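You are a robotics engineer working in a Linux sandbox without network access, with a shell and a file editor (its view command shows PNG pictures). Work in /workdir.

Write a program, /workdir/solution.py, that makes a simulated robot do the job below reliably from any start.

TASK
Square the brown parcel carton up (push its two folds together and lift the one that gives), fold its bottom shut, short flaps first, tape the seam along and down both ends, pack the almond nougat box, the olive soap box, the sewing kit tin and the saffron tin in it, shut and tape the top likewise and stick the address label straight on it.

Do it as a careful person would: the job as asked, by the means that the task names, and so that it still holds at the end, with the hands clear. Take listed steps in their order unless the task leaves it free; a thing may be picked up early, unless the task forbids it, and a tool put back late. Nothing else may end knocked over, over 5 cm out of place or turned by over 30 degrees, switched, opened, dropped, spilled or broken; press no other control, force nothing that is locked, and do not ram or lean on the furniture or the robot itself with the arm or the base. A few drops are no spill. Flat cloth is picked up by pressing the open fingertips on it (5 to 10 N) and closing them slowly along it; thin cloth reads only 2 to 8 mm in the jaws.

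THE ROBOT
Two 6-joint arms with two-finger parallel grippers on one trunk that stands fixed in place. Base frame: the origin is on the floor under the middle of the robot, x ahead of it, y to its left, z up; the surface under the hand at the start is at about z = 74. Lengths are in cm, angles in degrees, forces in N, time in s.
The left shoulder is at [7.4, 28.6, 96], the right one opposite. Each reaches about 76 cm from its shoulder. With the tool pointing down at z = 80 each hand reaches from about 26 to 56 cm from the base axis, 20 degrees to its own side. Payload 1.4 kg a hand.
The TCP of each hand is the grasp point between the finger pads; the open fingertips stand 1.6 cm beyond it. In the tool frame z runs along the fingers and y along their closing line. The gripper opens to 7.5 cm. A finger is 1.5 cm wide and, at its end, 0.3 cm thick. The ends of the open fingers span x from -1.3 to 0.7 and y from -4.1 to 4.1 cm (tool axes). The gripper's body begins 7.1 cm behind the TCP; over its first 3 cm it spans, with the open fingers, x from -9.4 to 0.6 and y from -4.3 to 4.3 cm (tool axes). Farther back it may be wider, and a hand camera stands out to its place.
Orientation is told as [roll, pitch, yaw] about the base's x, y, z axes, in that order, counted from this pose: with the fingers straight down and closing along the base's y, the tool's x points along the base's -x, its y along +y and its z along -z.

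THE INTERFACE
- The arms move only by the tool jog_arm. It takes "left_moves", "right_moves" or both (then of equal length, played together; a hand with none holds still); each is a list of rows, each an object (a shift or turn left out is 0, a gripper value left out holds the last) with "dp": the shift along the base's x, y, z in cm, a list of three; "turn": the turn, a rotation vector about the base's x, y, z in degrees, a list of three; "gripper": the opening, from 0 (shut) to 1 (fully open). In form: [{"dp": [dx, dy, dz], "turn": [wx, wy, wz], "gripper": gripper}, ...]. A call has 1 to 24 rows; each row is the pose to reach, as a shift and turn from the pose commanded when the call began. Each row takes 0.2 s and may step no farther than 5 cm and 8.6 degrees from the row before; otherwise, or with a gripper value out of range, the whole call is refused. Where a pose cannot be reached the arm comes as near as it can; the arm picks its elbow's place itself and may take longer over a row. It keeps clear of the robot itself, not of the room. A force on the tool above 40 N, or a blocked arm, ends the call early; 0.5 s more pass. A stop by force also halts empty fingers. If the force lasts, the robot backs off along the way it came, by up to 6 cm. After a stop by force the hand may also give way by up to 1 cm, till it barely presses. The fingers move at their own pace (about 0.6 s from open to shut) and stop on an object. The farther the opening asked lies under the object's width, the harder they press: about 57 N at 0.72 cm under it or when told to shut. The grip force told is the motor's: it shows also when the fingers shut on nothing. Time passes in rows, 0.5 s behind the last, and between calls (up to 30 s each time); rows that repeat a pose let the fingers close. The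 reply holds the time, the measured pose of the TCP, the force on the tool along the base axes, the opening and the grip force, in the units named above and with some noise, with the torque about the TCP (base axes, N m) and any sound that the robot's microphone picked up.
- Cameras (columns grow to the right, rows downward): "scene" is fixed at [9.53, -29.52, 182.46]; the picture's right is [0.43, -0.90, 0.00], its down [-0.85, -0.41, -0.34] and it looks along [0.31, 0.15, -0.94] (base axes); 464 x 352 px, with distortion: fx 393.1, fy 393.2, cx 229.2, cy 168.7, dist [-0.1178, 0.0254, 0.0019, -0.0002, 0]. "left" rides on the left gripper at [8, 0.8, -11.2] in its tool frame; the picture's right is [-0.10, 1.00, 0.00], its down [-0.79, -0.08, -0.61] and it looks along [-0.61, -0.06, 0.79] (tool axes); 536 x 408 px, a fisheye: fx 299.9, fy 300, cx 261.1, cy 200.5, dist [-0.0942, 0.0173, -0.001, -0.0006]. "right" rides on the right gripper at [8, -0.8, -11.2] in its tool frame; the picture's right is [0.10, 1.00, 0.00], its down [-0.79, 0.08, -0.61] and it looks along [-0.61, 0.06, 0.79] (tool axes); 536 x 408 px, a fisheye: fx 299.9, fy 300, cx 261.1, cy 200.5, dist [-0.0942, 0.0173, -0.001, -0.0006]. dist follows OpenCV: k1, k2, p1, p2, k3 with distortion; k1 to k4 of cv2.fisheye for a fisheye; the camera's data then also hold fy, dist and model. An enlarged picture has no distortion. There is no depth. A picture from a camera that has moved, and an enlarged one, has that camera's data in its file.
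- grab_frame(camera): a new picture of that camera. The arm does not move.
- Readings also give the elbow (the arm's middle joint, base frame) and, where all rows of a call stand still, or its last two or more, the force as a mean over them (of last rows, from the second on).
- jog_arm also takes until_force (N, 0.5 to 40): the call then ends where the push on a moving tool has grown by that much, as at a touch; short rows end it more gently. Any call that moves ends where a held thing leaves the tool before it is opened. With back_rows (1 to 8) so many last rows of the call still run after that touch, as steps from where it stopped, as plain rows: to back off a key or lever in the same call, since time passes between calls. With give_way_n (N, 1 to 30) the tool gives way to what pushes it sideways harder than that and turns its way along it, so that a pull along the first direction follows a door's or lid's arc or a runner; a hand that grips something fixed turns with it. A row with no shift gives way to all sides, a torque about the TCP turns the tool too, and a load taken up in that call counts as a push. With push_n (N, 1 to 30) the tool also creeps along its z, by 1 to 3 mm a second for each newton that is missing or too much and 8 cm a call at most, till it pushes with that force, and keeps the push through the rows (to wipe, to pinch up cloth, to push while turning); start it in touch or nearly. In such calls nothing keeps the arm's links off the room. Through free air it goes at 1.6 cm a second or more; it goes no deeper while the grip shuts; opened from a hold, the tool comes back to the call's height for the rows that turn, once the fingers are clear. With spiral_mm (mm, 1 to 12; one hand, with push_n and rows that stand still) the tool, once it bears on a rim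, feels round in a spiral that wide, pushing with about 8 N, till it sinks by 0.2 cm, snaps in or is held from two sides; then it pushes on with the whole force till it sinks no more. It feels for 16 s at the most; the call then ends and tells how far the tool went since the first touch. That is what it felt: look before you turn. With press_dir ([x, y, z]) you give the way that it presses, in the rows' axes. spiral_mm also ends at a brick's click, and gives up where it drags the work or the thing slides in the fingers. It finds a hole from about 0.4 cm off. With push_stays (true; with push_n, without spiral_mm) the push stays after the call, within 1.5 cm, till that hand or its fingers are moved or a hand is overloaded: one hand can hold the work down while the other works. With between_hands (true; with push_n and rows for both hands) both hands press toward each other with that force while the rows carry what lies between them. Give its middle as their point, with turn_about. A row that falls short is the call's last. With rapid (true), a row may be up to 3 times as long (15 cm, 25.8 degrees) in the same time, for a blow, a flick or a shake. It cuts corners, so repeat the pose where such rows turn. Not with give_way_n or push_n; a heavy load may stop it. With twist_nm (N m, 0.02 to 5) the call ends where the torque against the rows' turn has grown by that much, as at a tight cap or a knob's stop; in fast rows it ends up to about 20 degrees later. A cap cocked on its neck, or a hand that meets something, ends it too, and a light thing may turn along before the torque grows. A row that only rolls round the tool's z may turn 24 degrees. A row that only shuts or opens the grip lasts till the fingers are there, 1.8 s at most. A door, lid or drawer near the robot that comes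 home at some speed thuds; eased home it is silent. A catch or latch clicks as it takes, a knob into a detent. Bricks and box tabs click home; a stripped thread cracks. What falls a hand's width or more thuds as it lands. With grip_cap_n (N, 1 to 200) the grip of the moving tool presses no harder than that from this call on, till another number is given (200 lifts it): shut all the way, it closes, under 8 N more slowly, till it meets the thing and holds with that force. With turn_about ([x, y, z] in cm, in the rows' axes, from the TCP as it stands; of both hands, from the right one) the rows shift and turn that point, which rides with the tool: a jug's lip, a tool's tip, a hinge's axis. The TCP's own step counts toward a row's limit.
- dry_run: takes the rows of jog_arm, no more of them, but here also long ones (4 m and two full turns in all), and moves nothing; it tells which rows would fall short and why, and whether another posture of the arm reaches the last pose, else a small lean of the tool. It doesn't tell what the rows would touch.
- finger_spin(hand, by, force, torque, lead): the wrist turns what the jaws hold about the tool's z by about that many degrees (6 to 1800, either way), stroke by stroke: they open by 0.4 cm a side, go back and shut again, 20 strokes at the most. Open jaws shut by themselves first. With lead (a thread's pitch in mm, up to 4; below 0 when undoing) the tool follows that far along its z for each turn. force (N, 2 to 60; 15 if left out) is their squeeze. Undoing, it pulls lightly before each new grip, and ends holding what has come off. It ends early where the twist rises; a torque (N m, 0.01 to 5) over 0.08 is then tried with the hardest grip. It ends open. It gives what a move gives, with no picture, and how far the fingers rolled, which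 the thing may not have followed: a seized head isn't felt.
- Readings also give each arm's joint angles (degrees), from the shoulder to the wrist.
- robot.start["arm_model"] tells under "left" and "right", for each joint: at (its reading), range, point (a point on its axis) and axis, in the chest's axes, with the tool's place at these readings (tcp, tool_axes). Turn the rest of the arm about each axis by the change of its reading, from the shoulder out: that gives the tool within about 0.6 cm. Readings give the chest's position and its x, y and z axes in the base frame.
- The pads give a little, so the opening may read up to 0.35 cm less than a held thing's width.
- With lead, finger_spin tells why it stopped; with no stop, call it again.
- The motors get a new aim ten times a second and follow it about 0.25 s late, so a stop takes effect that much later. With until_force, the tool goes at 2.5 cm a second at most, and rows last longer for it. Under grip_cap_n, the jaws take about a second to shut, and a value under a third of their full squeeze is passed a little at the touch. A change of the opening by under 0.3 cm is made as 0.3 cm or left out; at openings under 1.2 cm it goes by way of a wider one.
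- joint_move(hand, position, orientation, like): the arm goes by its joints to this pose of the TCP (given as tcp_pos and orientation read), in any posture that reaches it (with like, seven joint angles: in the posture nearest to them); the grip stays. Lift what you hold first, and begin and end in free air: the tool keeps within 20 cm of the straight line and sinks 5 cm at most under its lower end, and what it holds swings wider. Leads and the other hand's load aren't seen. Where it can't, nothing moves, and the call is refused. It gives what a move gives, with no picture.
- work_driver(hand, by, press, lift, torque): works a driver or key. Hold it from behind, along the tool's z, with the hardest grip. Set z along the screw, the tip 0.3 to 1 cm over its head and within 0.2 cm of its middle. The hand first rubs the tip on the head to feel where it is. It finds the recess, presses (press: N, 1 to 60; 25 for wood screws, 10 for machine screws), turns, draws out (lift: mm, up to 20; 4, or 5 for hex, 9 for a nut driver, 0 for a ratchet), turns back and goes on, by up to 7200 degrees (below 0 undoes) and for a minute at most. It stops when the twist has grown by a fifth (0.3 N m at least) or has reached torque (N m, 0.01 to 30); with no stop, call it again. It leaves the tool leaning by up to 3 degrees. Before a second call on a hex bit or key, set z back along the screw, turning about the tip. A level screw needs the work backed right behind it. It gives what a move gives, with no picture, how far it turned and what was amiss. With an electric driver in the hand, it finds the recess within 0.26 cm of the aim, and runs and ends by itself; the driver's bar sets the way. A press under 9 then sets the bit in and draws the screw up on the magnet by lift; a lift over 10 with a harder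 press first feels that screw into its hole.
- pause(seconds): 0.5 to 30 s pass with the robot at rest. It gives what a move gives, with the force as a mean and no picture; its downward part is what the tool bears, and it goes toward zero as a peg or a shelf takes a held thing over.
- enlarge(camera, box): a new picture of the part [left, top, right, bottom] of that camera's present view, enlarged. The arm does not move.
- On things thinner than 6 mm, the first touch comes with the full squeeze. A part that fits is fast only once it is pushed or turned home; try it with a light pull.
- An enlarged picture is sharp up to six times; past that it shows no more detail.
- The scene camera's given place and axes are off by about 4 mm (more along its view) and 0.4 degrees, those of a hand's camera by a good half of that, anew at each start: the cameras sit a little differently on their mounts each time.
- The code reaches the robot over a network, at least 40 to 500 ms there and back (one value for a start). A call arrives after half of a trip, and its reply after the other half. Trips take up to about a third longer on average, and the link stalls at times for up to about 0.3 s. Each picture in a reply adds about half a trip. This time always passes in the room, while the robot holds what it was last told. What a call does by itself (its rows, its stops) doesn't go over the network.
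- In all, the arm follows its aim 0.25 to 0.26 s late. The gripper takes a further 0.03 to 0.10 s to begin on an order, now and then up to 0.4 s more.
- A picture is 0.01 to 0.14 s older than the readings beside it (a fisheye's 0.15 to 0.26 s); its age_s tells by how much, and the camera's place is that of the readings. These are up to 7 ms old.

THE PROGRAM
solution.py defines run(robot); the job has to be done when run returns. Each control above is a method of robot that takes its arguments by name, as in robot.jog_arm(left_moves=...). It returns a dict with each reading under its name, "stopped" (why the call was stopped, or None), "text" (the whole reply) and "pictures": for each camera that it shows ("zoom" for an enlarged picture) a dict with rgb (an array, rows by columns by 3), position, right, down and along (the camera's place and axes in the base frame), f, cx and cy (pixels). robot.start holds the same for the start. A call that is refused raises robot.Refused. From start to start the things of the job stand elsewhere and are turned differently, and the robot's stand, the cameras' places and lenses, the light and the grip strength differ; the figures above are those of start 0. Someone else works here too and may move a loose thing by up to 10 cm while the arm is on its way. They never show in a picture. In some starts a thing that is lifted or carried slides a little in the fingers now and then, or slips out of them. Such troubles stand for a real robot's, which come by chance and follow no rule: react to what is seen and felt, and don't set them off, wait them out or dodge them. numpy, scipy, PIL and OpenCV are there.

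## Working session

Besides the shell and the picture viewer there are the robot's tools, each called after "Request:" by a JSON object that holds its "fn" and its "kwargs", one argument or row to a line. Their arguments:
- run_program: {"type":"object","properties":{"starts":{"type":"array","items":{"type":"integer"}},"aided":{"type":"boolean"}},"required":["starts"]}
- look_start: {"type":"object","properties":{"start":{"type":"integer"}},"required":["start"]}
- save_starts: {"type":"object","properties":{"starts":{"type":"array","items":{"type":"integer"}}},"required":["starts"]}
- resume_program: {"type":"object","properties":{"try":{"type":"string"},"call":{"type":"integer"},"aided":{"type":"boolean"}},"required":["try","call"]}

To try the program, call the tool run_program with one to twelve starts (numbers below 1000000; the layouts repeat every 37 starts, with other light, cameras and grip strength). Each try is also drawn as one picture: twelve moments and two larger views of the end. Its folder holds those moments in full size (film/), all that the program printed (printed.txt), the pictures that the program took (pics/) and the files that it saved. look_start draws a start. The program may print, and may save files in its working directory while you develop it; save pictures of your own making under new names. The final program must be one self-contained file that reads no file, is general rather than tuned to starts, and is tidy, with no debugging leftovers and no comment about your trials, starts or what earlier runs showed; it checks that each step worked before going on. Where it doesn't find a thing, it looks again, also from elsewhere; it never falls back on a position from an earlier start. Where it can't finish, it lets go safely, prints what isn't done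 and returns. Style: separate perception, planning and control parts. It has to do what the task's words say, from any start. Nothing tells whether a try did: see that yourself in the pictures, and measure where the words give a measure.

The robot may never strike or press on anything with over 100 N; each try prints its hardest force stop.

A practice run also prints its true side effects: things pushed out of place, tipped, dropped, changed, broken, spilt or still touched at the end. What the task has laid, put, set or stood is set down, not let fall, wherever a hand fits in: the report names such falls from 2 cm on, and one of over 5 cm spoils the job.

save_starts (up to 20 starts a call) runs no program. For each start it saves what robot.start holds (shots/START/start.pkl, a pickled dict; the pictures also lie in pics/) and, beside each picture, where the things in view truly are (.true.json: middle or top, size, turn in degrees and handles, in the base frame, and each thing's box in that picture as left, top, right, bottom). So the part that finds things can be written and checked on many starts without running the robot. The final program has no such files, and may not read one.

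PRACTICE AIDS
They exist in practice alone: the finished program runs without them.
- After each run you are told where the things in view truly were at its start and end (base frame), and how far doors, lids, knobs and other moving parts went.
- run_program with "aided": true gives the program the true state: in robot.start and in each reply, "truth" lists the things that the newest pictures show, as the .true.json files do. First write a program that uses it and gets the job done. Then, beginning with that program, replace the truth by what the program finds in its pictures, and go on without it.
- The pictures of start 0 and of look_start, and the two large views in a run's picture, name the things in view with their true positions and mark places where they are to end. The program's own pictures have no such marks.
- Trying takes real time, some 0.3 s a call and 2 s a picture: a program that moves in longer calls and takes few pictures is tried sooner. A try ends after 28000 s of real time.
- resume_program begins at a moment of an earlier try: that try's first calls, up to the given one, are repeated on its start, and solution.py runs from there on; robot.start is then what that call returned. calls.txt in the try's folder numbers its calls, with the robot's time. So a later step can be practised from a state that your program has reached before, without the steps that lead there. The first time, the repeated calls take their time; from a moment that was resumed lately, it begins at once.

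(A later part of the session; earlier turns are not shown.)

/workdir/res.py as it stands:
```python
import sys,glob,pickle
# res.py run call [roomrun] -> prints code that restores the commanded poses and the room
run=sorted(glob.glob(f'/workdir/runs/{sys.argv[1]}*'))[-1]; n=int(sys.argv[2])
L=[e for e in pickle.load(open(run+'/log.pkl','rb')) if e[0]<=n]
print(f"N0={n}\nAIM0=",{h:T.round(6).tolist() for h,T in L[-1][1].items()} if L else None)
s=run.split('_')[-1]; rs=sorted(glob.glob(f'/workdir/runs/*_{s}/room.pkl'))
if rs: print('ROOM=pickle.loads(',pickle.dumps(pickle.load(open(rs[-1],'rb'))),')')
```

```bash
cd /workdir; ls; ls runs | tail -5; wc -l prog/*; cat build.sh; cat tools/res.py; cat dev/log.py
```

```text
__pycache__
build.sh
data
dev
mk.sh
mont.py
pics
prog
res.py
runs
shots
solution.py
src
start0
tools
v
138_start41
138_start47
138_start52
138_start54
138_start59
    219 prog/a_geom.py
    130 prog/b_things.py
      0 prog/bounds
    549 prog/c_see.py
    192 prog/d_plan.py
    498 prog/d_strokes.py
    173 prog/e_control.py
    242 prog/f_eyes.py
    649 prog/g_job.py
     28 prog/h_main.py
   2680 total
#!/bin/bash
# build.sh [extra dev files...] ; stdin is put before the dev files
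cd /workdir; cat prog/[a-h]_*.py - "$@" > solution.py; python3 -m py_compile solution.py
import sys,glob,pickle,zlib,base64
# res.py run_start step -> code that resumes there
run=sorted(glob.glob(f'/workdir/runs/{sys.argv[1]}'+('' if 'start' in sys.argv[1] else '*')))[-1]; S=pickle.load(open(run+'/snaps.pkl','rb'))[int(sys.argv[2])]
print('import pickle,zlib,base64\nRESUME=pickle.loads(zlib.decompress(base64.b64decode(%r)))'%base64.b64encode(zlib.compress(pickle.dumps(S))))
print(run.split('/')[-1],'call',S['n'],file=sys.stderr)


# ---- development only: logging, truth, resuming ----
import pickle, traceback, time as _time
np.set_printoptions(suppress=True, linewidth=200, precision=2)
_LOG = open('log.txt', 'w')
def log(*a):
    print(*a, file=_LOG, flush=True)
def room_state(r):
    c = r.carton
    return dict(things=dict(r.things), poses=dict(r.poses), gun_home=r.gun_home, near_edge=r.near_edge, carton=None if c is None else (c.place.copy(), dict(c.upper), c.lower, c.skew))
def set_room(r, s):
    r.things, r.poses, r.near_edge = dict(s['things']), dict(s['poses']), s['near_edge']
    r.gun_home = s.get('gun_home')
    r.carton = None if s['carton'] is None else Carton(*s['carton'])
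def phase():
    st = [f.name for f in traceback.extract_stack()]
    return '/'.join([f for f in st if f not in ('<module>', 'call', 'play', 'move', 'grip', '<lambda>', 'run', '__init__', 'phase', '_run_module_as_main', 'outer', 'rep_carton', '<listcomp>', '_run_code')][-2:])
_Arms = Arms
class Arms(_Arms):
    def __init__(self, robot, room):
        super().__init__(robot, room)
        self.n = 0; self.views = []; self.pics = []; self.trace = []
        self.T = {}; self.merge()
    def merge(self):
        self.T.update(self.truth())
    def call(self, name, **k):
        r = super().call(name, **k); self.n += 1
        if r.get('pictures'): self.pics.append((self.n, list(r['pictures'])[0]))
        if r.get('heard') and r['heard'].replace('rip', '').strip(', '): log('  HEARD', self.n, phase(), r['heard'])
        if r.get('stopped'): log('  STOP', self.n, phase(), r['stopped'][:110])
        for key in r:
            if 'out of reach' in key: log('  SHORT', self.n, phase(), key[:5], r[key][:110])
        return r
    def play(self, rows, grip=None, **o):
        s = super().play(rows, grip, **o)
        self.trace.append(dict(n=self.n, phase=phase(), t=self.state['time_s'], aim=dict(self.aim), at={h: self.at(h) for h in HANDS}, F={h: self.force(h) for h in HANDS},
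                               opening={h: self.opening(h) for h in HANDS}, heard=list(self.heard), room=room_state(self.room), held=dict(self.held), weight=dict(self.weight)))
        return s
    def truth(self):
        return {t["name"].replace("brown parcel carton ", ""): t for t in self.state.get("truth", [])}
    def record(self, tag, **ctx):
        self.views.append(dict(tag=tag, n=self.n, pics=self.pics, truth=self.truth(), at={h: self.at(h) for h in HANDS}, opening={h: self.opening(h) for h in HANDS}, room=room_state(self.room), **ctx))
        self.pics = []
    def dump(self):
        pickle.dump(self.views, open('views.pkl', 'wb')); pickle.dump(self.trace, open('trace.pkl', 'wb'))
_route = route
def route(body, A, B, obstacles):
    nodes, lack = _route(body, A, B, obstacles)
    if lack > 1.0: log('  route lacks', body.hand, phase(), round(lack, 1), len(nodes))
    return nodes, lack

def true_carton(T, old):
    """(place, corner, upper angles, lower angles) from the truth."""
    walls = [t for k, t in T.items() if k.endswith('wall')]
    F = [(k, vec(*t['pivot']), vec(*t['axis']), t['now']) for k, t in T.items() if k.endswith('flap')]
    if not F: return old.place, 90, {}, {}, -1, 0
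    if walls: ax = vec(*walls[0]['axis'])
    else: ax = old.T[:3, 2]
    tilt = math.degrees(math.asin(min(1, abs(ax[2]))))
    model = Carton((*old.place[:3], 90 if tilt > 45 else 0), old.upper, old.lower)
    for it in range(3):
        pairs = []
        for k, p, a, now in F:
            short = k.split()[0] in ('left', 'right')
            c = [(np.linalg.norm(model.flap_frame(s, 0, e)[:3, 3] - p), s, e) for s in (('left', 'right') if short else ('near', 'far')) for e in (1, -1)]
            _, s, e = min(c); pairs.append((s, e, p, a, now))
        if tilt > 45: dy = np.mean([wrap(yaw_of(a) - yaw_of(model.flap_frame(s, 0, e)[:3, 1]), 180) for s, e, p, a, now in pairs])
        else: dy = wrap(yaw_of(ax) - model.yaw, 180)
        model = model.moved(model.place + (0, 0, dy, 0))
        d = np.mean([p - model.flap_frame(s, 0, e)[:3, 3] for s, e, p, a, now in pairs], axis=0)
        model = model.moved(model.place + (d[0], d[1], 0, 0))
    w = (T.get('left wall') or T.get('right wall') or {}).get('now', 90)
    if tilt < 45 and 'inside' in T and not old.lower:
        c = T['inside']; p = np.r_[c['top'][:2], 0] + 4.5 * heading(model.yaw) - 8.6 * cosd(w) * heading(model.yaw + 90)
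        if np.linalg.norm(p[:2] - model.place[:2]) < 3: model = model.moved((*p[:2], model.yaw, 0))
    return model.place, w, {s: round(now) for s, e, p, a, now in pairs if e == 1}, {s: round(now) for s, e, p, a, now in pairs if e == -1}, round(tilt), round(d[2], 1)
def true_gun(T, Y):
    t = T['red tape gun']; c = vec(*t['centre']); m = vec(*t['handles'][0]); d = c - m
    n = unit(np.cross(d, Y)); X = rot(n, -math.degrees(math.atan2(1.7, 9.4))) @ unit(d)
    return pose(c, np.column_stack([X, np.cross(n, X), n]))
def true_pose(T, name):
    if name == 'flat':
        c = T['inside']; yaw = c['yaw'] + 90
        return level(*(np.r_[c['top'][:2], 74] + 4.5 * heading(yaw) - 8.5 * heading(yaw + 90)), wrap(yaw, 180))
    t = T[{'gun': 'red tape gun', 'label': 'address label'}.get(name, name)]
    return level(*t['centre'], t['yaw'] + 90 * (name == 'label'))
def rollrep(a, tag, grip=None):
    a.look('scene'); T = a.truth(); s = ''; a.pics.pop()
    tc = true_carton(T, a.room.carton); C = a.room.carton if tc is None else a.room.carton.moved(tc[0])
    if 'red tape gun' in T:
        G = inv(C.T) @ true_gun(T, a.at('left')[:3, 1]); r = apply(G, ROLLER)
        s = f's {-r[1]:.1f} n {r[0]:.1f} z {r[2] - TOP:.1f} g {math.degrees(math.asin(G[1, 0])):.0f} side {math.degrees(math.asin(G[0, 0])):.0f}'
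    if grip is not None:
        G = inv(a.room.carton.T) @ a.at('left') @ inv(grip); r = apply(G, ROLLER)
        s += f' | read s {-r[1]:.1f} n {r[0]:.1f} z {r[2] - TOP:.1f} g {math.degrees(math.asin(G[1, 0])):.0f} side {math.degrees(math.asin(G[0, 0])):.0f}'
    log(f'  [{a.n}]', tag, s, '| box', None if tc is None else np.round(tc[0] - a.room.carton.place, 1)[:3], None if tc is None else [tc[2].get(k) for k in ('near', 'far')], *a.heard)
if globals().get('ROLLREP', False):
    _roll = Taping.roll
    def roll(self, stations, **o):
        r = _roll(self, stations, **o); rollrep(self.arms, str(tuple(round(float(v), 1) for v in stations[-1])), self.grip); return r
    Taping.roll = roll

CAL = []; _cal = calibrate_arms
def calibrate_arms(views, flat):
    r = _cal(views, flat); CAL.append((len(r[-1]), round(float(np.median(r[-1])), 2))); return r
def r1(v): return np.round(np.asarray(v, float), 1).tolist()
def off_true(a, name, T):
    try: t = true_pose(a.truth(), name)
    except KeyError: return 'no truth'
    return f'err {r1((T - t)[:3, 3])} {wrap(yaw_of(T[:3, 0]) - yaw_of(t[:3, 0]), 360 if name == "gun" else 180):.0f}'
def watch(method, report):
    inner = getattr(Eyes, method)
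    def outer(self, *args, **k):
        a = self.arms; before = dict(room=room_state(a.room), mounts=dict(self.mounts), bias=dict(BIAS), greys=dict(self.greys)); t0 = _time.process_time(); result = 'RAISED'
        try:
            result = inner(self, *args, **k); return result
        finally:
            keep = [x for x in args if not isinstance(x, Camera)]
            a.record(method, args=keep, result=None if isinstance(result, Camera) else result, before=before, phase=phase())
            try: text = result if isinstance(result, str) else report(a, self, before, result, *keep)
            except Exception as e: text = 'report failed ' + repr(e)
            if text is not None: log(f'  [{a.n}]', method, text, *([f'cpu {dt:.0f}'] if (dt := _time.process_time() - t0) > 8 else []))
    outer.__name__ = method; setattr(Eyes, method, outer)
def rep_carton(a, e, before, result, *hands):
    new, old = a.room.carton, Carton(*before['room']['carton'])
    place, w, up, low, tilt, dz = true_carton(a.truth(), new)
    return f'{phase().split("/")[0]} {r1(new.place)} moved {r1((new.place - old.place)[:3])} err {r1((new.place - place)[:3])} corner {90 - new.skew:.0f}/{w} tilt {tilt} dz {dz} {up} {low if new.lower else ""}'
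def rep_grip(a, e, before, g, *args):
    T = a.truth(); s = f'{r1(g[:3, 3])} {rotvec(g[:3, :3])[1]:.1f}'
    if 'red tape gun' not in T: return s
    tool = a.at('left'); G = true_gun(T, tool[:3, 1]); t = inv(G) @ tool
    return s + f' true {r1(t[:3, 3])} {rotvec(t[:3, :3])[1]:.1f} roller err {r1(apply(tool @ inv(g), ROLLER) - apply(G, ROLLER))}'
def rep_roller(a, e, before, seen, grip, *args):
    T = a.truth(); tool = a.at('left'); C = inv(a.room.carton.T)[:3, :3]; read = apply(tool @ inv(grip), ROLLER)
    if 'red tape gun' not in T: return 'no truth ' + ('None' if seen is None else f'{r1(C @ (seen - read))}')
    true = apply(true_gun(T, tool[:3, 1]), ROLLER)
    return f'read err {r1(C @ (read - true))} seen err ' + ('None' if seen is None else f'{r1(C @ (seen - true))}') + f' true n {apply(inv(a.room.carton.T), true)[0]:.1f}'
def rep_packed(a, e, before, result, name):
    T, C = a.truth(), inv(a.room.carton.T)
    return f'{result} ' + str([(k.split()[1], r1(apply(C, T[k]['centre'])), T[k].get('tilt')) for k in GOODS if k in T and k not in a.room.things])
def rep_stuck(a, e, before, result, place):
    t = a.truth().get('address label'); C = a.room.carton
    return ('None' if result is None else f'{r1(apply(inv(C.T), result[:3, 3]))} {wrap(yaw_of(result[:3, 0]) - C.yaw, 90):.0f}') + ('' if not t else f" true {r1(apply(inv(C.T), t['centre']))} {wrap(t['yaw'] - C.yaw, 90):.0f} tilt {t['tilt']}")
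seen_rep = lambda name: lambda a, e, before, T, *args: (n := name or args[-1]).split()[min(1, n.count(' '))] + (' UNSEEN' if T is None else f' {r1(T[:2, 3])} {yaw_of(T[:3, 0]):.0f} ' + off_true(a, n, T))
watch('find', seen_rep(None)); watch('flat', seen_rep('flat')); watch('close_look', seen_rep(None))
watch('calibrate', lambda a, e, *x: f"{[r1(BIAS[h][:6]) for h in HANDS]} flat {off_true(a, 'flat', a.room.poses['flat'])} scene {r1(apply(e.mounts['scene'], (42, 0, 74)) - (42, 0, 74))} {CAL}"); watch('bounds', lambda a, e, *x: f'edge {a.room.near_edge:.1f} leaflet {r1(a.room.things["leaflet"][0][0][:2, 3])}')
watch('goods', lambda a, e, *x: f'clutter {len(a.room.things["clutter"])}')
watch('carton', rep_carton); watch('gun_grip', rep_grip); watch('sight_roller', rep_roller); watch('flat_stays', lambda a, e, b, r: str(r)); watch('packed', rep_packed); watch('stuck_label', rep_stuck)
for m in ('flaps_stay', 'shows', 'bottom_up', 'taped', 'astray'): watch(m, lambda a, e, before, result, *args: f'{args} {result}')
watch('held_label', lambda a, e, before, M, near: 'None' if M is None else f'{r1((M @ near - near)[:3, 3])} {r1(rotvec(M[:3, :3]))}')

def run(robot):
    arms = Arms(robot, Room()); eyes = Eyes(arms); first, last = 0, globals().get('LAST', 99); snaps = {}
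    R = globals().get('RESUME')
    if R:
        first, arms.n, arms.aim, arms.rests = R['step'], R['n'], R['aim'], R['rests']; set_room(arms.room, R['room']); eyes.__dict__.update(R['eyes']); BIAS.update(R['bias'])
    try:
        for i, (what, step) in list(enumerate(STEPS))[first:last + 1]:
            snaps[i] = dict(step=i, n=arms.n, aim=dict(arms.aim), rests=dict(arms.rests), room=room_state(arms.room), eyes={k: v for k, v in eyes.__dict__.items() if k in ('mounts', 'greys')}, bias=dict(BIAS))
            pickle.dump(snaps, open('snaps.pkl', 'wb'))
            log(f'== {i} {what} [{arms.n}] t{arms.state["time_s"]:.0f}')
            step(arms, eyes); arms.dump()
        i += 1
        snaps[i] = dict(step=i, n=arms.n, aim=dict(arms.aim), rests=dict(arms.rests), room=room_state(arms.room), eyes={k: v for k, v in eyes.__dict__.items() if k in ('mounts', 'greys')}, bias=dict(BIAS))
        pickle.dump(snaps, open('snaps.pkl', 'wb'))
        log(f'== done [{arms.n}] t{arms.state["time_s"]:.0f}')
    except Exception as e:
        log('FAILED', arms.n, repr(e), ' < '.join(f'{f.name}:{f.lineno}' for f in traceback.extract_tb(e.__traceback__)[::-1])); print('FAILED', what, repr(e))
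        if isinstance(e, (Failure, robot.Refused)) and globals().get('LETGO'): let_go(arms, eyes)
    arms.dump()wc: prog/bounds: Is a directory
```

```bash
cd /workdir; cat prog/g_job.py
```

```text
# ======================================================================================
# The job, step by step
# ======================================================================================

# --------------------------------------------------------------------------------------
# Squaring up
# --------------------------------------------------------------------------------------

def pop(arms, eyes, place, firmness):
    """Push the folds together, lift the right one and push on till the carton gives. Returns its left fold, or None."""
    room = arms.room
    stays = False
    for attempt in range(4):
        flat = room.poses["flat"]
        offset = plan_fold_hold(room, flat)
        arms.travel(beside_folds(flat, offset, 7), grip=dict.fromkeys(HANDS, 0))
        if stays or attempt == 3:
            break
        stays = eyes.flat_stays()
    yaw, left, place = yaw_of(flat[:3, 0]), apply(flat, (offset, FLAT / 2, 0)), place + offset * EX
    clear = left + max(TRUNK_FRONT + 2 - apply(flat, (-WALL / 2 - FLAP, -FLAT / 2, 0))[0], 0) * flat[:3, 0]

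    def held(share, force, lift, leans, first=clear):
        turned, at = yaw * (1 - share), first + share * (place - first)
        return squeezing(at, at + FLAT * unit(FLAT * heading(turned - 90) + lift * EZ), force, turned, leans, (2, 2 * (lift == 0)))

    arms.move(together([beside_folds(flat, offset, -0.7)]), step=1.5)
    slope = 14 + 4 * firmness
    for way in ([held(0, 0, 0, (0, 0), left), held(0, 9, 0, (0, 4), left)], [held(0, 9, 0, (0, 8)), held(0, 9, 3, (0, slope))],
                [held(share, 9, 7, (29 * share ** 2, slope)) for share in (0, 0.25, 0.5, 0.75, 1)]):
        arms.move(together(way), step=1.5, turn=4.0)
        if abs(arms.span() - FLAT) > 3:
            bears = arms.aim["right"][1, 3] - arms.at("right")[1, 3] > 0.9 and arms.fingertip("right")[2] > TABLE + 2
            return vec(*arms.fingertip("left")[:2], TABLE) if bears and abs(yaw) < 8 and 34 < arms.span() < FLAT else None
    widest = arms.span() + 0.06 * 9
    for force, leans in ((14, (29, 6)), (18, (29, -4)), (21, (32, -12)), (24, (37, -15)), (27, (42, -18)), (30, (46, -18)), (33, (48, -18))):
        stop = arms.move(together([held(1, force, 7.5, leans)]), step=1.5, turn=4.0)
        width = arms.span() + 0.06 * force
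        if stop or arms.span() < 36:
            break
        if width < widest - 0.6:
            return place
        widest = max(widest, width)
    return None


def press_over(arms, left, first, seconds):
    """Press the tube's corner well past square and hold it there, since the creases spring back."""
    arms.move({"right": [unfolding(left, angle, 0)["right"] for angle in range(first, 151, 5)]}, step=2)
    arms.wait(seconds)
    back = [unfolding(left, angle, 0)["right"] for angle in range(140, 79, -10)]
    arms.move({"right": back + [shifted(back[-1], (0, -8, 6))]}, step=2)


def square_up(arms, eyes):
    room = arms.room
    start, end = squaring_places(room)
    for attempt in range(4):
        left = pop(arms, eyes, start, attempt)
        if left is not None:
            break
        arms.move({hand: [shifted(arms.at(hand), 5 * EZ)] for hand in HANDS})
        eyes.flat()
    else:
        raise Failure("the flat carton does not give")
    room.take("flat")
    forces = [(28, 18), (33, 10), (40, 6), (50, 4)] + [(angle, 3 if angle < 90 else 1.5) for angle in range(55, 101, 5)]
    shift = vec(np.clip(left[0], end[0] - 3, end[0] + 3), *end[1:]) - left
    arms.move(together([unfolding(left + np.clip((angle - 50) / 45, 0, 1) * shift, angle, force) for angle, force in forces]), step=2)
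    left = left + shift
    off = shifted(arms.aim["left"], (0, 4, 2))
    arms.move({"left": [off, shifted(off, (-2, 5, 8)), pose((34, end[1] + 24, 97), down(0, 0, -20))]}, hold=0)
    press_over(arms, left, 105, 25)
    room.carton = Carton((end[0], end[1] - LONG / 2, 0, 0))
    for attempt in range(3):
        eyes.carton()
        corner = 90 - room.carton.skew
        if corner > 89.5 or attempt == 2:
            break
        left = vec(*room.carton.place[:2], TABLE) + (LONG + SHORT * cosd(corner)) / 2 * EY
        arms.travel({"right": shifted(unfolding(left, corner, 0)["right"], (0, -5, 3))})
        press_over(arms, left, int(corner), 45)
    if not 80 < corner < 105:
        raise Failure("the carton does not stay square")


# --------------------------------------------------------------------------------------
# Moving the carton
# --------------------------------------------------------------------------------------

def carry(arms, place):
    """Pinch the far flap, raise the carton by it if it lies, and stand it at this place."""
    room, lying = arms.room, arms.room.carton.place[3] < 45
    cartons = glide(room.carton, place, 10 if lying else 5)
    before, *way, after = plan_carry(room, cartons)
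    lifted = [arms.bearing("right", shifted(T, 0.8 * EZ), [(1.2 * EZ, carton.T[:3, 3])]) for T, carton in zip(way, cartons)]
    arms.travel({"right": before}, grip={"right": 6.0})
    arms.move({"right": way[:1]}, step=1.5)
    if lying:
        arms.grip("right", 0, 4, hold=6)
        if arms.opening("right") < 0.15:
            arms.grip("right", 6.0)
            arms.move({"right": [before]})
            return
        arms.move({"right": lifted[1:4]}, step=1.2, turn=4.0)
    arms.grip("right", 0, 35, hold=5)
    arms.move({"right": lifted[3 * lying:]}, step=2.0, turn=4.0)
    arms.move({"right": [shifted(way[-1], -0.3 * EZ)]}, step=0.6)
    room.carton = cartons[-1]
    arms.grip("right", 3.5)
    arms.move({"right": [after]})


def stand_at(arms, eyes, place, leeway=1.0):
    for attempt in range(4):
        astray = arms.room.carton.place - place
        if max(np.hypot(*astray[:2]), abs(astray[2]) / 2) < leeway + 0.5 * attempt and astray[3] == 0:
            return
        carry(arms, place - (attempt > 0) * 0.5 * np.clip(astray, -3, 3) * (1, 1, 1, 0))
        eyes.carton()
    if arms.room.carton.place[3] < 45:
        raise Failure("the carton does not stand up")


def swing_over(arms, aside):
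    """Lift the carton between two fingertips, this far off its middle, so that it swings over; set it down on its side."""
    room, first = arms.room, arms.room.carton
    last = Carton(first.place * (1, 1, 0.5, 0) + (4, 0, 0, 0), 0, 90)
    last = last.moved(free_place(room, last, 2.5))
    start, end = apply(first.T, (-aside, 0, 0.2)), apply(last.T, (aside, 0, -0.2))
    aloft = vec(*end[:2], TABLE + 21)
    hold = plan_end_holds(room, [(start, first), (aloft, last), (end, last)])
    arms.travel(hold(start, first.yaw, 0, 3), grip=dict.fromkeys(HANDS, 0))
    arms.move(together([hold(start, first.yaw, force) for force in (0, 7, 15)] + [hold(start + 1.5 * EZ, first.yaw, 15)]),
              step=1.0, turn=3, grip_cap_n=200)
    if abs(arms.span() - LONG) > 2:
        arms.move(together([hold(start, first.yaw, 0), hold(start, first.yaw, 0, 4)]), step=1.2, turn=3)
    else:
        arms.move(together([hold(aloft + 0.7 * (start - aloft) * (1, 1, 0), first.yaw, 15), hold(aloft, last.yaw, 15)]), step=1.2, hold=3)
        arms.move(together([hold(end + 3 * EZ, last.yaw, 15), hold(end, last.yaw, 15)]), step=1.0)
        arms.move(together([hold(end, last.yaw, 0), hold(end, last.yaw, 0, 3)]), step=1.2, turn=3)
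        room.carton = last


def lay_down(arms, eyes):
    for aside in (5.0, 4.5, 5.5, 5.0):
        swing_over(arms, aside)
        if not eyes.bottom_up(eyes.carton()) and arms.room.carton.lower:
            return
        settle(arms, eyes, 1.5)
    raise Failure("the carton does not swing over")


def slide(arms, eyes, place):
    """Slide the carton, once it is stiff, to this place between two fingertips."""
    room = arms.room
    stations = [(apply(carton.T, (0, 0, 1.5)), carton) for carton in glide(room.carton, place, 5)]
    hold, way = plan_end_holds(room, stations[::2]), [(middle, carton.yaw) for middle, carton in stations]
    arms.travel(hold(*way[0], 0, 3), grip=dict.fromkeys(HANDS, 0))
    arms.move(together([hold(*way[0], 0)] + [hold(*station, 9) for station in way]), step=1.2, turn=3, hold=2, grip_cap_n=200)
    arms.move(together([hold(*way[-1], 0), hold(*way[-1], 0, 3)]), step=1.2, turn=3)
    room.carton = room.carton.moved(place)
    eyes.carton()


def settle(arms, eyes, leeway):
    """Slide the carton back to the work spot if it has strayed and has less room where it is."""
    room = arms.room
    spot, spares = work_spot(room, room.carton.lower), Workplace(room, room.carton.lower).spares
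    for attempt in range(2):
        astray = room.carton.place - spot
        cramped = min(spares(room.carton.place)) < min(*spares(spot), 1.0) - leeway / 2
        if max(np.hypot(*astray[:2]), abs(astray[2]) / 2.5) < (1 + attempt / 2) * leeway * (1 if cramped else 2.5):
            return
        slide(arms, eyes, spot)


def turn_parcel(arms, eyes):
    """Slide the parcel round till its seam runs across."""
    room = arms.room
    for attempt in range(2):
        if abs(room.carton.yaw) > 12:
            slide(arms, eyes, free_place(room, room.carton.moved(room.carton.place * (1, 1, 0, 1)), 4) + (0, 0, 5, 0))


# --------------------------------------------------------------------------------------
# Folding
# --------------------------------------------------------------------------------------

SHORT_FLAPS, LONG_FLAPS = dict(left="left", right="right"), dict(left="near", right="far")
OUTSIDE, TWISTED, SPRING_BACK = -27, 50, 0.6
SHORT_REST, LONG_REST = 95, 53  # the angles to which folded flaps spring back


class Folding:
    """Bends two opposite flaps in, one with each hand."""

    def __init__(self, arms, sides, last):
        self.arms, self.sides, self.carton = arms, sides, arms.room.carton
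        self.rests = {hand: self.carton.upper[side] or -5 for hand, side in sides.items()}
        first = OUTSIDE + max(0, min(self.rests.values()))
        self.styles = plan_creasing(arms.room, sides, first, last)
        arms.travel({hand: self.bending(hand, first) for hand in HANDS}, grip=dict.fromkeys(HANDS, 0))

    def bending(self, hand, angle):
        side = self.sides[hand]
        return creasing(self.carton, hand, side, self.styles[hand], angle, crease_force(side, angle, self.rests[hand]))

    def backed(self, hand, angle):
        """Commands with which one hand bends its flap and the other takes that push up, low on its own."""
        backer = other(hand)
        push = crease_force(self.sides[hand], angle, self.rests[hand]) * cosd(angle)
        stands = self.rests[backer] + 1.5 * push
        return {hand: self.bending(hand, angle),
                backer: creasing(self.carton, backer, self.sides[backer], self.styles[backer], stands, push / cosd(stands), True)}

    def break_creases(self):
        for hand in HANDS[::-1]:
            angles = [angle for angle in (-18, -5, 4, 12, 20, 30, 40, 50, 60) if angle > self.rests[hand] - 16]
            self.arms.move(together([self.backed(hand, angle) for angle in angles]), step=1.2, turn=4.0)
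            self.rests[hand] = 30
            self.arms.move(together([self.backed(hand, angle) for angle in (45, 30, 20)]), step=1.5, turn=4.0, hold=0)

    def bend(self, first, last, hands=HANDS):
        self.arms.move({hand: [self.bending(hand, angle) for angle in range(first, last + 1, 10)] for hand in hands},
                       step=1.2, turn=4.0)
        self.carton.upper.update({self.sides[hand]: last for hand in hands})

    def let_go(self, rest, hands=HANDS):
        self.rests.update(dict.fromkeys(hands, rest))
        ways = {hand: [self.bending(hand, angle) for angle in range(self.carton.upper[self.sides[hand]] - 10, rest - 26, -10)]
                for hand in hands}
        self.arms.move({hand: way + [shifted(way[-1], 3 * EZ)] for hand, way in ways.items()}, step=2.5)
        self.carton.upper.update({self.sides[hand]: rest for hand in hands})


def fold_long_flaps(arms, eyes):
    for attempt in range(3):
        settle(arms, eyes, 1.5)
        folding = Folding(arms, LONG_FLAPS, 100)
        folding.bend(20, 100)
        arms.wait(8)
        folding.let_go(LONG_REST)
        if eyes.flaps_stay(("near", "far"), LONG_REST):
            return settle(arms, eyes, 1.0)
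    raise Failure("the long flaps do not stay folded")


def twist_in(arms, eyes, hand, side, last):
    """Pinch a flap and turn it in till its crease has given. Unlike a push, that neither shifts nor flattens the carton."""
    room, torque = arms.room, 2.25 * (LONG + SHORT - SIDES[side][1])
    for deeper in (0, 1, 1.5):
        carton = room.carton
        grip = plan_twisting(room, hand, side, last, arms.body(other(hand)).at(arms.at(other(hand))))
        grip = (*grip[:2], grip[2] - deeper, grip[3])
        arms.travel({hand: twisting(carton, hand, side, grip, 0, off=6)}, grip={hand: 4.5})
        arms.move({hand: [twisting(carton, hand, side, grip, 0)]}, step=1.5)
        arms.grip(hand, 0, 200, hold=4)
        pinched = arms.holds(hand, CARD)
        if pinched:
            arms.move({hand: [twisting(carton, hand, side, grip, angle, torque) for angle in np.linspace(10, last, 5)]}, step=1.2, turn=4.0, hold=8)
            pinched, carton.upper[side] = arms.holds(hand, CARD), round(SPRING_BACK * last)
            arms.move({hand: [twisting(carton, hand, side, grip, carton.upper[side])]}, step=1.2, turn=4.0)
        arms.grip(hand, 2.5)
        arms.move({hand: [twisting(carton, hand, side, grip, carton.upper[side], off=6)]})
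        if pinched:
            return
        carton.upper[side] = 0
        eyes.carton(hand)
    raise Failure(f"the {side} flap slips from the fingers")


def start_short_flaps(arms, eyes):
    for side in ("right", "left"):
        twist_in(arms, eyes, "left", side, 45)
        eyes.carton()
    if arms.room.carton.lower:
        settle(arms, eyes, 1.5)
    folding = Folding(arms, SHORT_FLAPS, 140)
    folding.break_creases()
    return folding


def fold_bottom(arms, eyes):
    stand_at(arms, eyes, work_spot(arms.room, 0), 2.5)
    folding = start_short_flaps(arms, eyes)
    for attempt in range(3):
        folding.bend(20, 140)
        arms.wait(8)
        folding.let_go(SHORT_REST)
        if eyes.flaps_stay(("left", "right"), SHORT_REST):
            break
        folding = Folding(arms, SHORT_FLAPS, 140)
    else:
        raise Failure("the short flaps do not stay folded")
    for side in ("far", "near"):
        twist_in(arms, eyes, "right", side, TWISTED)
        eyes.carton()
    fold_long_flaps(arms, eyes)


def fold_top(arms, eyes):
    """The goods keep the left short flap from being folded over, so a finger holds it under the long ones."""
    room = arms.room
    eyes.carton()
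    folding = start_short_flaps(arms, eyes)
    folding.bend(20, 110)
    folding.bend(120, 140, ["right"])
    arms.wait(10)
    folding.let_go(SHORT_REST, ["right"])
    style = plan_holding(room, TWISTED)
    for side in ("far", "near"):
        arms.move({"left": [holding(room.carton, style, 7)]}, step=1.2, turn=4.0)
< truncated lines 316-334 >
...       arms.travel({hand: above}, grip={hand: opening})
        seen = eyes.close_look(hand, name)
        if seen is None and confirmed:
            return above, at
        if seen is None:
            arms.park()
            confirmed = np.less(apart(expected, eyes.find(name)), (1.5, 8)).all()
        elif np.less(apart(expected, seen), (1.5, 8)).all():
            return seen @ inv(expected) @ above, seen @ inv(expected) @ at
    raise Failure(f"the {name} does not stay in sight")


def pick(arms, eyes, hand, name, plan, opening, width, force):
    """Close a hand on a thing, which may be moved up to the last. Returns the poses above it and at it."""
    for attempt in range(5):
        above, at = hover(arms, eyes, hand, name, plan, opening)
        expected = arms.room.poses[name]
        arms.move({hand: [above, at]}, step=1.5, hold=2, until_force=20)
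        seen = eyes.close_look(hand, name)
        slack = (opening - width) / 2 + 0.3
        if arms.at(hand)[2, 3] < at[2, 3] + 0.9 and (seen is None or np.less(apart(expected, seen), (1 + slack, 14)).all()):
            arms.grip(hand, 0, force, hold=5)
            if arms.holds(hand, width):
                arms.room.put(name, expected)
                return above, at
            arms.grip(hand, opening)
        arms.move({hand: [above]})
    raise Failure(f"the {name} does not come into the hand")


def take_gun(arms, eyes):
    """Take the gun lightly by the end of its handle, let it swing down as the hand tips up, and clamp it. Returns the grip."""
    room = arms.room

    def plan():
        return [at_handle(apply(room.poses["gun"], (-10.3, HANDLE[1], up)), yaw_of(room.poses["gun"][:3, 0])) for up in (7, 0)]

    arms.park("right")
    x, y, _ = pick(arms, eyes, "left", "gun", plan, 5.5, HANDLE_WIDTH, 15)[1][:3, 3]
    lay = room.take("gun")
    if room.gun_home is None or apart(lay, room.gun_home)[0] > 5:
        room.gun_home = lay
    way = [at_handle(vec(x + share * (54 - x), y, z), yaw_of(lay[:3, 0]), lean, force) for share, z, lean, force in
           ((0, 82, 0, 2), (0.1, 91, 10, 2), (0.3, 99, 30, 3), (0.5, 106, 55, 4), (0.8, 111, 90, 4), (1, 116, 118, 4))]
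    arms.move({"left": way[:3]}, step=1.5, turn=4)
    arms.carrying("left", weight=(GUN_WEIGHT, np.zeros(3)))
    arms.move({"left": way[3:]}, step=1.5, turn=4, hold=3)
    arms.grip("left", 0, 200, hold=3)
    if not arms.holds("left", HANDLE_WIDTH):
        arms.carrying("left")
        room.put("gun", lay)
        return None
    grip = eyes.gun_grip(UPRIGHT_GRIP, 5)
    arms.carrying("left", placed(inv(grip), GUN_BODY), (GUN_WEIGHT, apply(inv(grip), GUN_MIDDLE)))
    return grip


def return_gun(arms, eyes, grip):
    """Let the gun swing part of the way back in the fingers, stand its nose on the table and lay it down."""
    home = arms.room.gun_home
    yaw, nose = yaw_of(home[:3, 0]), apply(home, (15.3, 0, -GUN_HEIGHT / 2))
    y = apply(home, HANDLE)[1]

    def hanging(x, z, lean):
        return at_handle(vec(x, y, z), yaw, lean, GUN_WEIGHT)

    def lowering(tilt, lean, force, up=0.0):
        return at_handle(apply(turn_about(nose, home[:3, 1], tilt), handle) + up * EZ, yaw, lean, force)

    arms.travel({"left": pose((52, y, 114), down(yaw, 95))})
    arms.carrying("left")
    arms.grip("left", 0, 15, hold=3)
    arms.move({"left": [hanging(48, 108, 60)]}, step=1.5, turn=4, hold=0)
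    for force in (15, 11, 8):
        arms.move({"left": [hanging(45, 106, 28)]}, step=1.5, turn=4, hold=3, grip={"left": 0}, grip_cap_n=force)
        arms.grip("left", 0, 200, hold=3)
        grip = eyes.gun_grip(pose(grip[:3, 3], rot(EY, 38)), 14)
        bend = 180 - rotvec(grip[:3, :3])[1]
        if bend < 151:
            break
    handle, tilt = apply(home, (grip[0, 3] - 0.5, HANDLE[1], 0)), np.clip(bend - 74, 60, 70)
    arms.move({"left": [lowering(tilt, bend - tilt, 6, 5), lowering(tilt, bend - tilt, 1)]}, step=1.5, turn=4, hold=2)
    arms.move({"left": [lowering(54, bend - tilt - 10, -1), lowering(45, 45, -1)]}, step=1.5, turn=4, grip={"left": 0}, grip_cap_n=18)
    arms.move({"left": [lowering(tilt, lean, 0) for tilt, lean in ((35, 24), (25, 8), (12, 0), (0, 0))]}, step=1.5, turn=4, hold=2)
    arms.grip("left", 5.5)
    arms.move({"left": [at_handle(handle + 8 * EZ, yaw)]})
    arms.room.put("gun", home)


class Taping:
    """Runs the gun in the left hand along the seam while the right hand holds the carton."""

    def __init__(self, arms, eyes, grip):
        self.arms, self.eyes, self.carton = arms, eyes, arms.room.carton
        self.grip, self.aside = grip, 0.0
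        self.across, self.ahead = self.carton.T[:3, 0], -self.carton.T[:3, 1]

    def astray(self, station):
        """From where the roller should be to where it is, by the arm's readings."""
        return apply(self.arms.at("left") @ inv(self.grip), ROLLER) - apply(seam_station(self.carton, *station)[0], ROLLER)

    def roll(self, stations, **options):
        way = [shifted(rolling(self.carton, self.grip, *station), self.aside * self.across) for station in stations]
        self.arms.move({"left": way}, **{"step": 1.0, "turn": 4.0, "hold": 0, **options})
        return self.astray(stations[-1])

    def lay(self, stations, **options):
        """Roll on, steering back to the seam."""
        astray = self.roll(stations, **options)
        if np.linalg.norm(astray) > 3.5:
            raise Failure("the tape gun has left the seam")
        self.aside -= 0.7 * astray @ self.across
        return astray

    def line_up(self, station, bias=0.0):
        for attempt in range(3):
            beside = self.roll([station], step=1.5, hold=1) @ self.across - bias
            if abs(beside) < 0.25:
                break
            self.aside -= beside

    def sight(self, swing, height=None):
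        """Learn from the scene camera how far the gun has swung across the seam."""
        seen, tool = self.eyes.sight_roller(self.grip, swing, height), self.arms.at("left")
        if seen is not None:
            roller = apply(tool @ inv(self.grip), ROLLER)
            lever = np.cross(tool[:3, 1], roller - tool[:3, 3]) @ self.across
            self.grip = self.grip @ pose(R=rot(EY, -math.degrees((seen - roller) @ self.across / lever)))

    def feel(self, station, outward, give):
        """Learn the same from a face that the roller bears on. The arm gives way somewhat more than it reads."""
        error = np.clip(self.astray(station) @ outward + give, -1.5, 1.5)
        self.grip = inv(shifted(self.arms.at("left") @ inv(self.grip), -error * outward)) @ self.arms.at("left")

    def first_wall(self):
        self.roll([ABOVE_FIRST], step=2.0, hold=3)
        self.grip = self.eyes.gun_grip(self.grip, 0.5)
        self.sight(2.5)
        self.line_up(BEFORE_FIRST, 0.3)
        self.roll([ON_FIRST], hold=1)
        self.feel(ON_FIRST, -self.ahead, 0.7)
        self.lay(UP_FIRST_WALL[:1])

    def mount_top(self, farther):
        """Come over the corner and set the roller down just beyond it. Returns whether it stays on top."""
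        way, (along, *rest) = UP_FIRST_WALL[1:], ONTO_TOP
        aim = along = along + farther
        for attempt in range(3):
            short = along - aim - self.roll(way + [(aim, *rest, 0, 1.6)], hold=1) @ self.ahead
            aim, way = aim + short, []
            if abs(short) < 0.4:
                break
        return self.roll([(aim - short, *rest, 6)], hold=1)[2] > -1.8

    def begin(self):
        self.roll([OVER_FIRST], step=2.5, hold=2)
        self.sight(5)
        for farther in (0, 0.7, 1.4):
            self.first_wall()
            if self.mount_top(farther):
                return
        raise Failure("the roller does not get onto the carton")

    def last_wall(self):
        self.feel(SECOND_HALF[-1], EZ, 0.35)
        self.roll(OFF_TOP)
        self.line_up(BEFORE_LAST)
        self.lay(DOWN_LAST_WALL)
        self.roll(CUT, step=2)

    def run(self):
        arms, carton = self.arms, self.carton
        arms.travel({"left": seam_station(carton, *OVER_FIRST)[0] @ self.grip})
        seam, edge = plan_taping(arms.room, carton.shut(), self.grip)
        arms.travel({"right": seam_hold(carton, *seam, 0, 8.5)}, grip={"right": 7.5})
        arms.move({"right": [seam_hold(carton, *seam, force, off) for force, off in ((0, 5), (8, 3.5), (12, 0))]}, step=1.2)
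        arms.room.carton = carton.shut()
        self.begin()
        self.lay([MIDWAY])
        self.feel(MIDWAY, EZ, 0.35)
        arms.move({"right": [seam_hold(carton, *seam, 0, 0), seam_hold(carton, *seam, 0, 3)]}, step=2, hold=0)
        arms.move({"right": [edge_hold(carton, *edge, force, off) for force, off in ((0, 3), (0, 0), (12, 0))]}, step=2, grip={"right": 0})
        for station in SECOND_HALF:
            self.sight(2.5, carton.T[2, 3] + TOP + ROLLER_RADIUS)
            self.lay([station])
        self.last_wall()

    def withdraw(self):
        """Raise the roller from wherever it is, bring the gun back over the carton and take the right hand away."""
        arms = self.arms
        gun = inv(self.carton.T) @ arms.at("left") @ inv(self.grip)
        (_, y, z), tilt = apply(gun, ROLLER), math.degrees(math.asin(gun[1, 0]))
        if z < TOP + 6:
            self.roll([(-y, 0, ON_TOP, share * tilt, 0, height) for share, height in ((0.7, max(z - TOP, 0) + 1), (0.3, 8))], step=2)
        self.roll([WITHDRAWN], step=3)
        arms.move({"right": [shifted(arms.at("right"), up * EZ) for up in (0.5, 4.5)]})
        arms.park("right")


def tape_seam(arms, eyes):
    for attempt in range(3):
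        grip = take_gun(arms, eyes)
        if grip is None:
            continue
        taping = Taping(arms, eyes, grip)
        try:
            taping.run()
        except Failure as trouble:
            print("Taping broke off:", trouble)
        taping.withdraw()
        if arms.holds("left", HANDLE_WIDTH):
            return_gun(arms, eyes, taping.grip)
        arms.carrying("left")
        taped = eyes.taped()
        arms.park()
        eyes.find("gun")
        if taped:
            return
        settle(arms, eyes, 1.0)
    raise Failure("the tape does not cover the seam")


def back_off(arms):
    """Lift both hands from whatever they touch."""
    for hand in HANDS[::-1]:
        arms.move({hand: [arms.bearing(hand, shifted(arms.at(hand), up * EZ)) for up in (0, 8)]}, step=1.5)
    arms.park("right")


# --------------------------------------------------------------------------------------
# Packing and labelling
# --------------------------------------------------------------------------------------

def turn_over(arms, eyes):
    lay_down(arms, eyes)
    stand_at(arms, eyes, work_spot(arms.room, 90), 6)
    settle(arms, eyes, 1.0)


def pack(arms, eyes, name):
    room, (width, length, _) = arms.room, GOODS[name]
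    for attempt in range(3):
        above, at = pick(arms, eyes, "right", name, lambda: plan_fetching(room, name), 7.5, width, 14)
        arms.carrying("right", placed(inv(at) @ room.take(name), np.array([(0, y, 0, width / 2) for y in (1 - length / 2, 0, length / 2 - 1)])))
        stow = stowing(room.carton, *SLOTS[name])
        arms.move({"right": [above]}, step=1.5)
        if arms.holds("right", width):
            arms.travel({"right": stow[0]})
        if arms.holds("right", width):
            arms.move({"right": stow[1:]}, step=1.5, hold=2)
            arms.grip("right", width + 1.1)
            arms.carrying("right")
            arms.move({"right": stow[-2::-1]}, step=2)
            if eyes.packed(name) or not eyes.astray(name):
                return
        else:
            arms.carrying("right")
            if not eyes.astray(name):
                arms.travel({"right": stow[0]}, grip={"right": 7.5})
                if eyes.packed(name):
                    return
                eyes.find(name)
    raise Failure(f"the {name} does not get into the carton")


def take_label(arms, eyes):
    """Peel the label off its feeder and hold it over the parcel. Returns its place there, and the grip and tilt for laying it."""
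    room = arms.room
    for attempt in range(3):
        arms.travel({"left": plan_viewing(room, "left", room.poses["label"][:3, 3], 22)}, grip={"left": 4.5})
        if eyes.close_look("left", "label") is None:
            arms.park()
            eyes.find("label")
            continue
        label = room.poses["label"]
        grip, tilt, (side, *lay) = plan_labelling(room)
        pinch = shifted(label_grip(label, *grip, *tilt), 0.9 * EZ + 0.5 * attempt * label[:3, 0])
        arms.travel({"left": shifted(pinch, -4 * label[:3, 0])})
        arms.move({"left": [pinch]}, step=1, hold=2)
        arms.grip("left", 0, 200, hold=4)
        arms.move({"left": [shifted(pinch, up * EZ - back * label[:3, 0]) for up, back in ((1.5, 1), (5, 1), (11, 0))]}, step=0.8)
        place = label_place(room.carton, side)
        arms.travel({"left": laying(place, *grip, *lay, 10)})
        motion = eyes.held_label(shifted(place, arms.fingertip("left") - apply(place, (1.5 - LABEL[0] / 2, 0, 0))))
        if motion is not None:
            return place, inv(motion) @ place, (*grip, *lay)
        if not eyes.shows("label"):
            return place, place, (*grip, *lay)
    raise Failure("the label does not come off its feeder")


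def stick_label(arms, eyes):
    room = arms.room
    turn_parcel(arms, eyes)
    arms.park("right")
    place, aim, hold = take_label(arms, eyes)
    R = plan_smoothing(room, place, arms.body("left").at(laying(aim, *hold, 1.2)))
    arms.travel({"right": smoothing(place, R, 9, 0, 0, 6)}, grip={"right": 0})
    arms.move({"left": [laying(aim, *hold, height) for height in (10, 7, 5.5, 4, 2.5, 1.2)]}, step=0.5, hold=2)
    arms.move({"right": [smoothing(place, R, 3.5, 0, *press) for press in ((0, 3), (0, 0), (6, 0))]}, step=1.5)
    arms.grip("left", 0.9)
    arms.move({"left": [shifted(arms.aim["left"], up * EZ - back * place[:3, 0]) for up, back in ((0, 4), (5, 7))]}, step=0.7)
    arms.park("left")
    spots = [(0, 0), (-4.2, 0), (-4.2, 2.6), (0, 2.6), (4.2, 2.6), (4.2, -2.6), (0, -2.6), (-4.2, -2.6)]
    arms.move({"right": [smoothing(place, R, 3.5, 0, 0, 2)] + [
        smoothing(place, R, *spot, *press) for spot in spots for press in ((0, 2), (0, 0), (6, 0), (6, 0), (0, 0), (0, 2))]}, step=1.5)
    eyes.carton()
    stuck = eyes.stuck_label(place)
    if stuck is None or abs(wrap(yaw_of(stuck[:3, 0]) - room.carton.yaw, 90)) > 8:
        raise Failure("the label does not lie straight on the parcel")


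STEPS = [("look the table over", lambda arms, eyes: eyes.survey()), ("square the carton up", square_up),
         ("fold the bottom shut", fold_bottom), ("tape the bottom", tape_seam), ("turn the carton over", turn_over),
         *[(f"pack the {name}", lambda arms, eyes, name=name: pack(arms, eyes, name)) for name in GOODS],
         ("fold the top shut", fold_top), ("tape the top", tape_seam), ("stick the label on", stick_label)]
```

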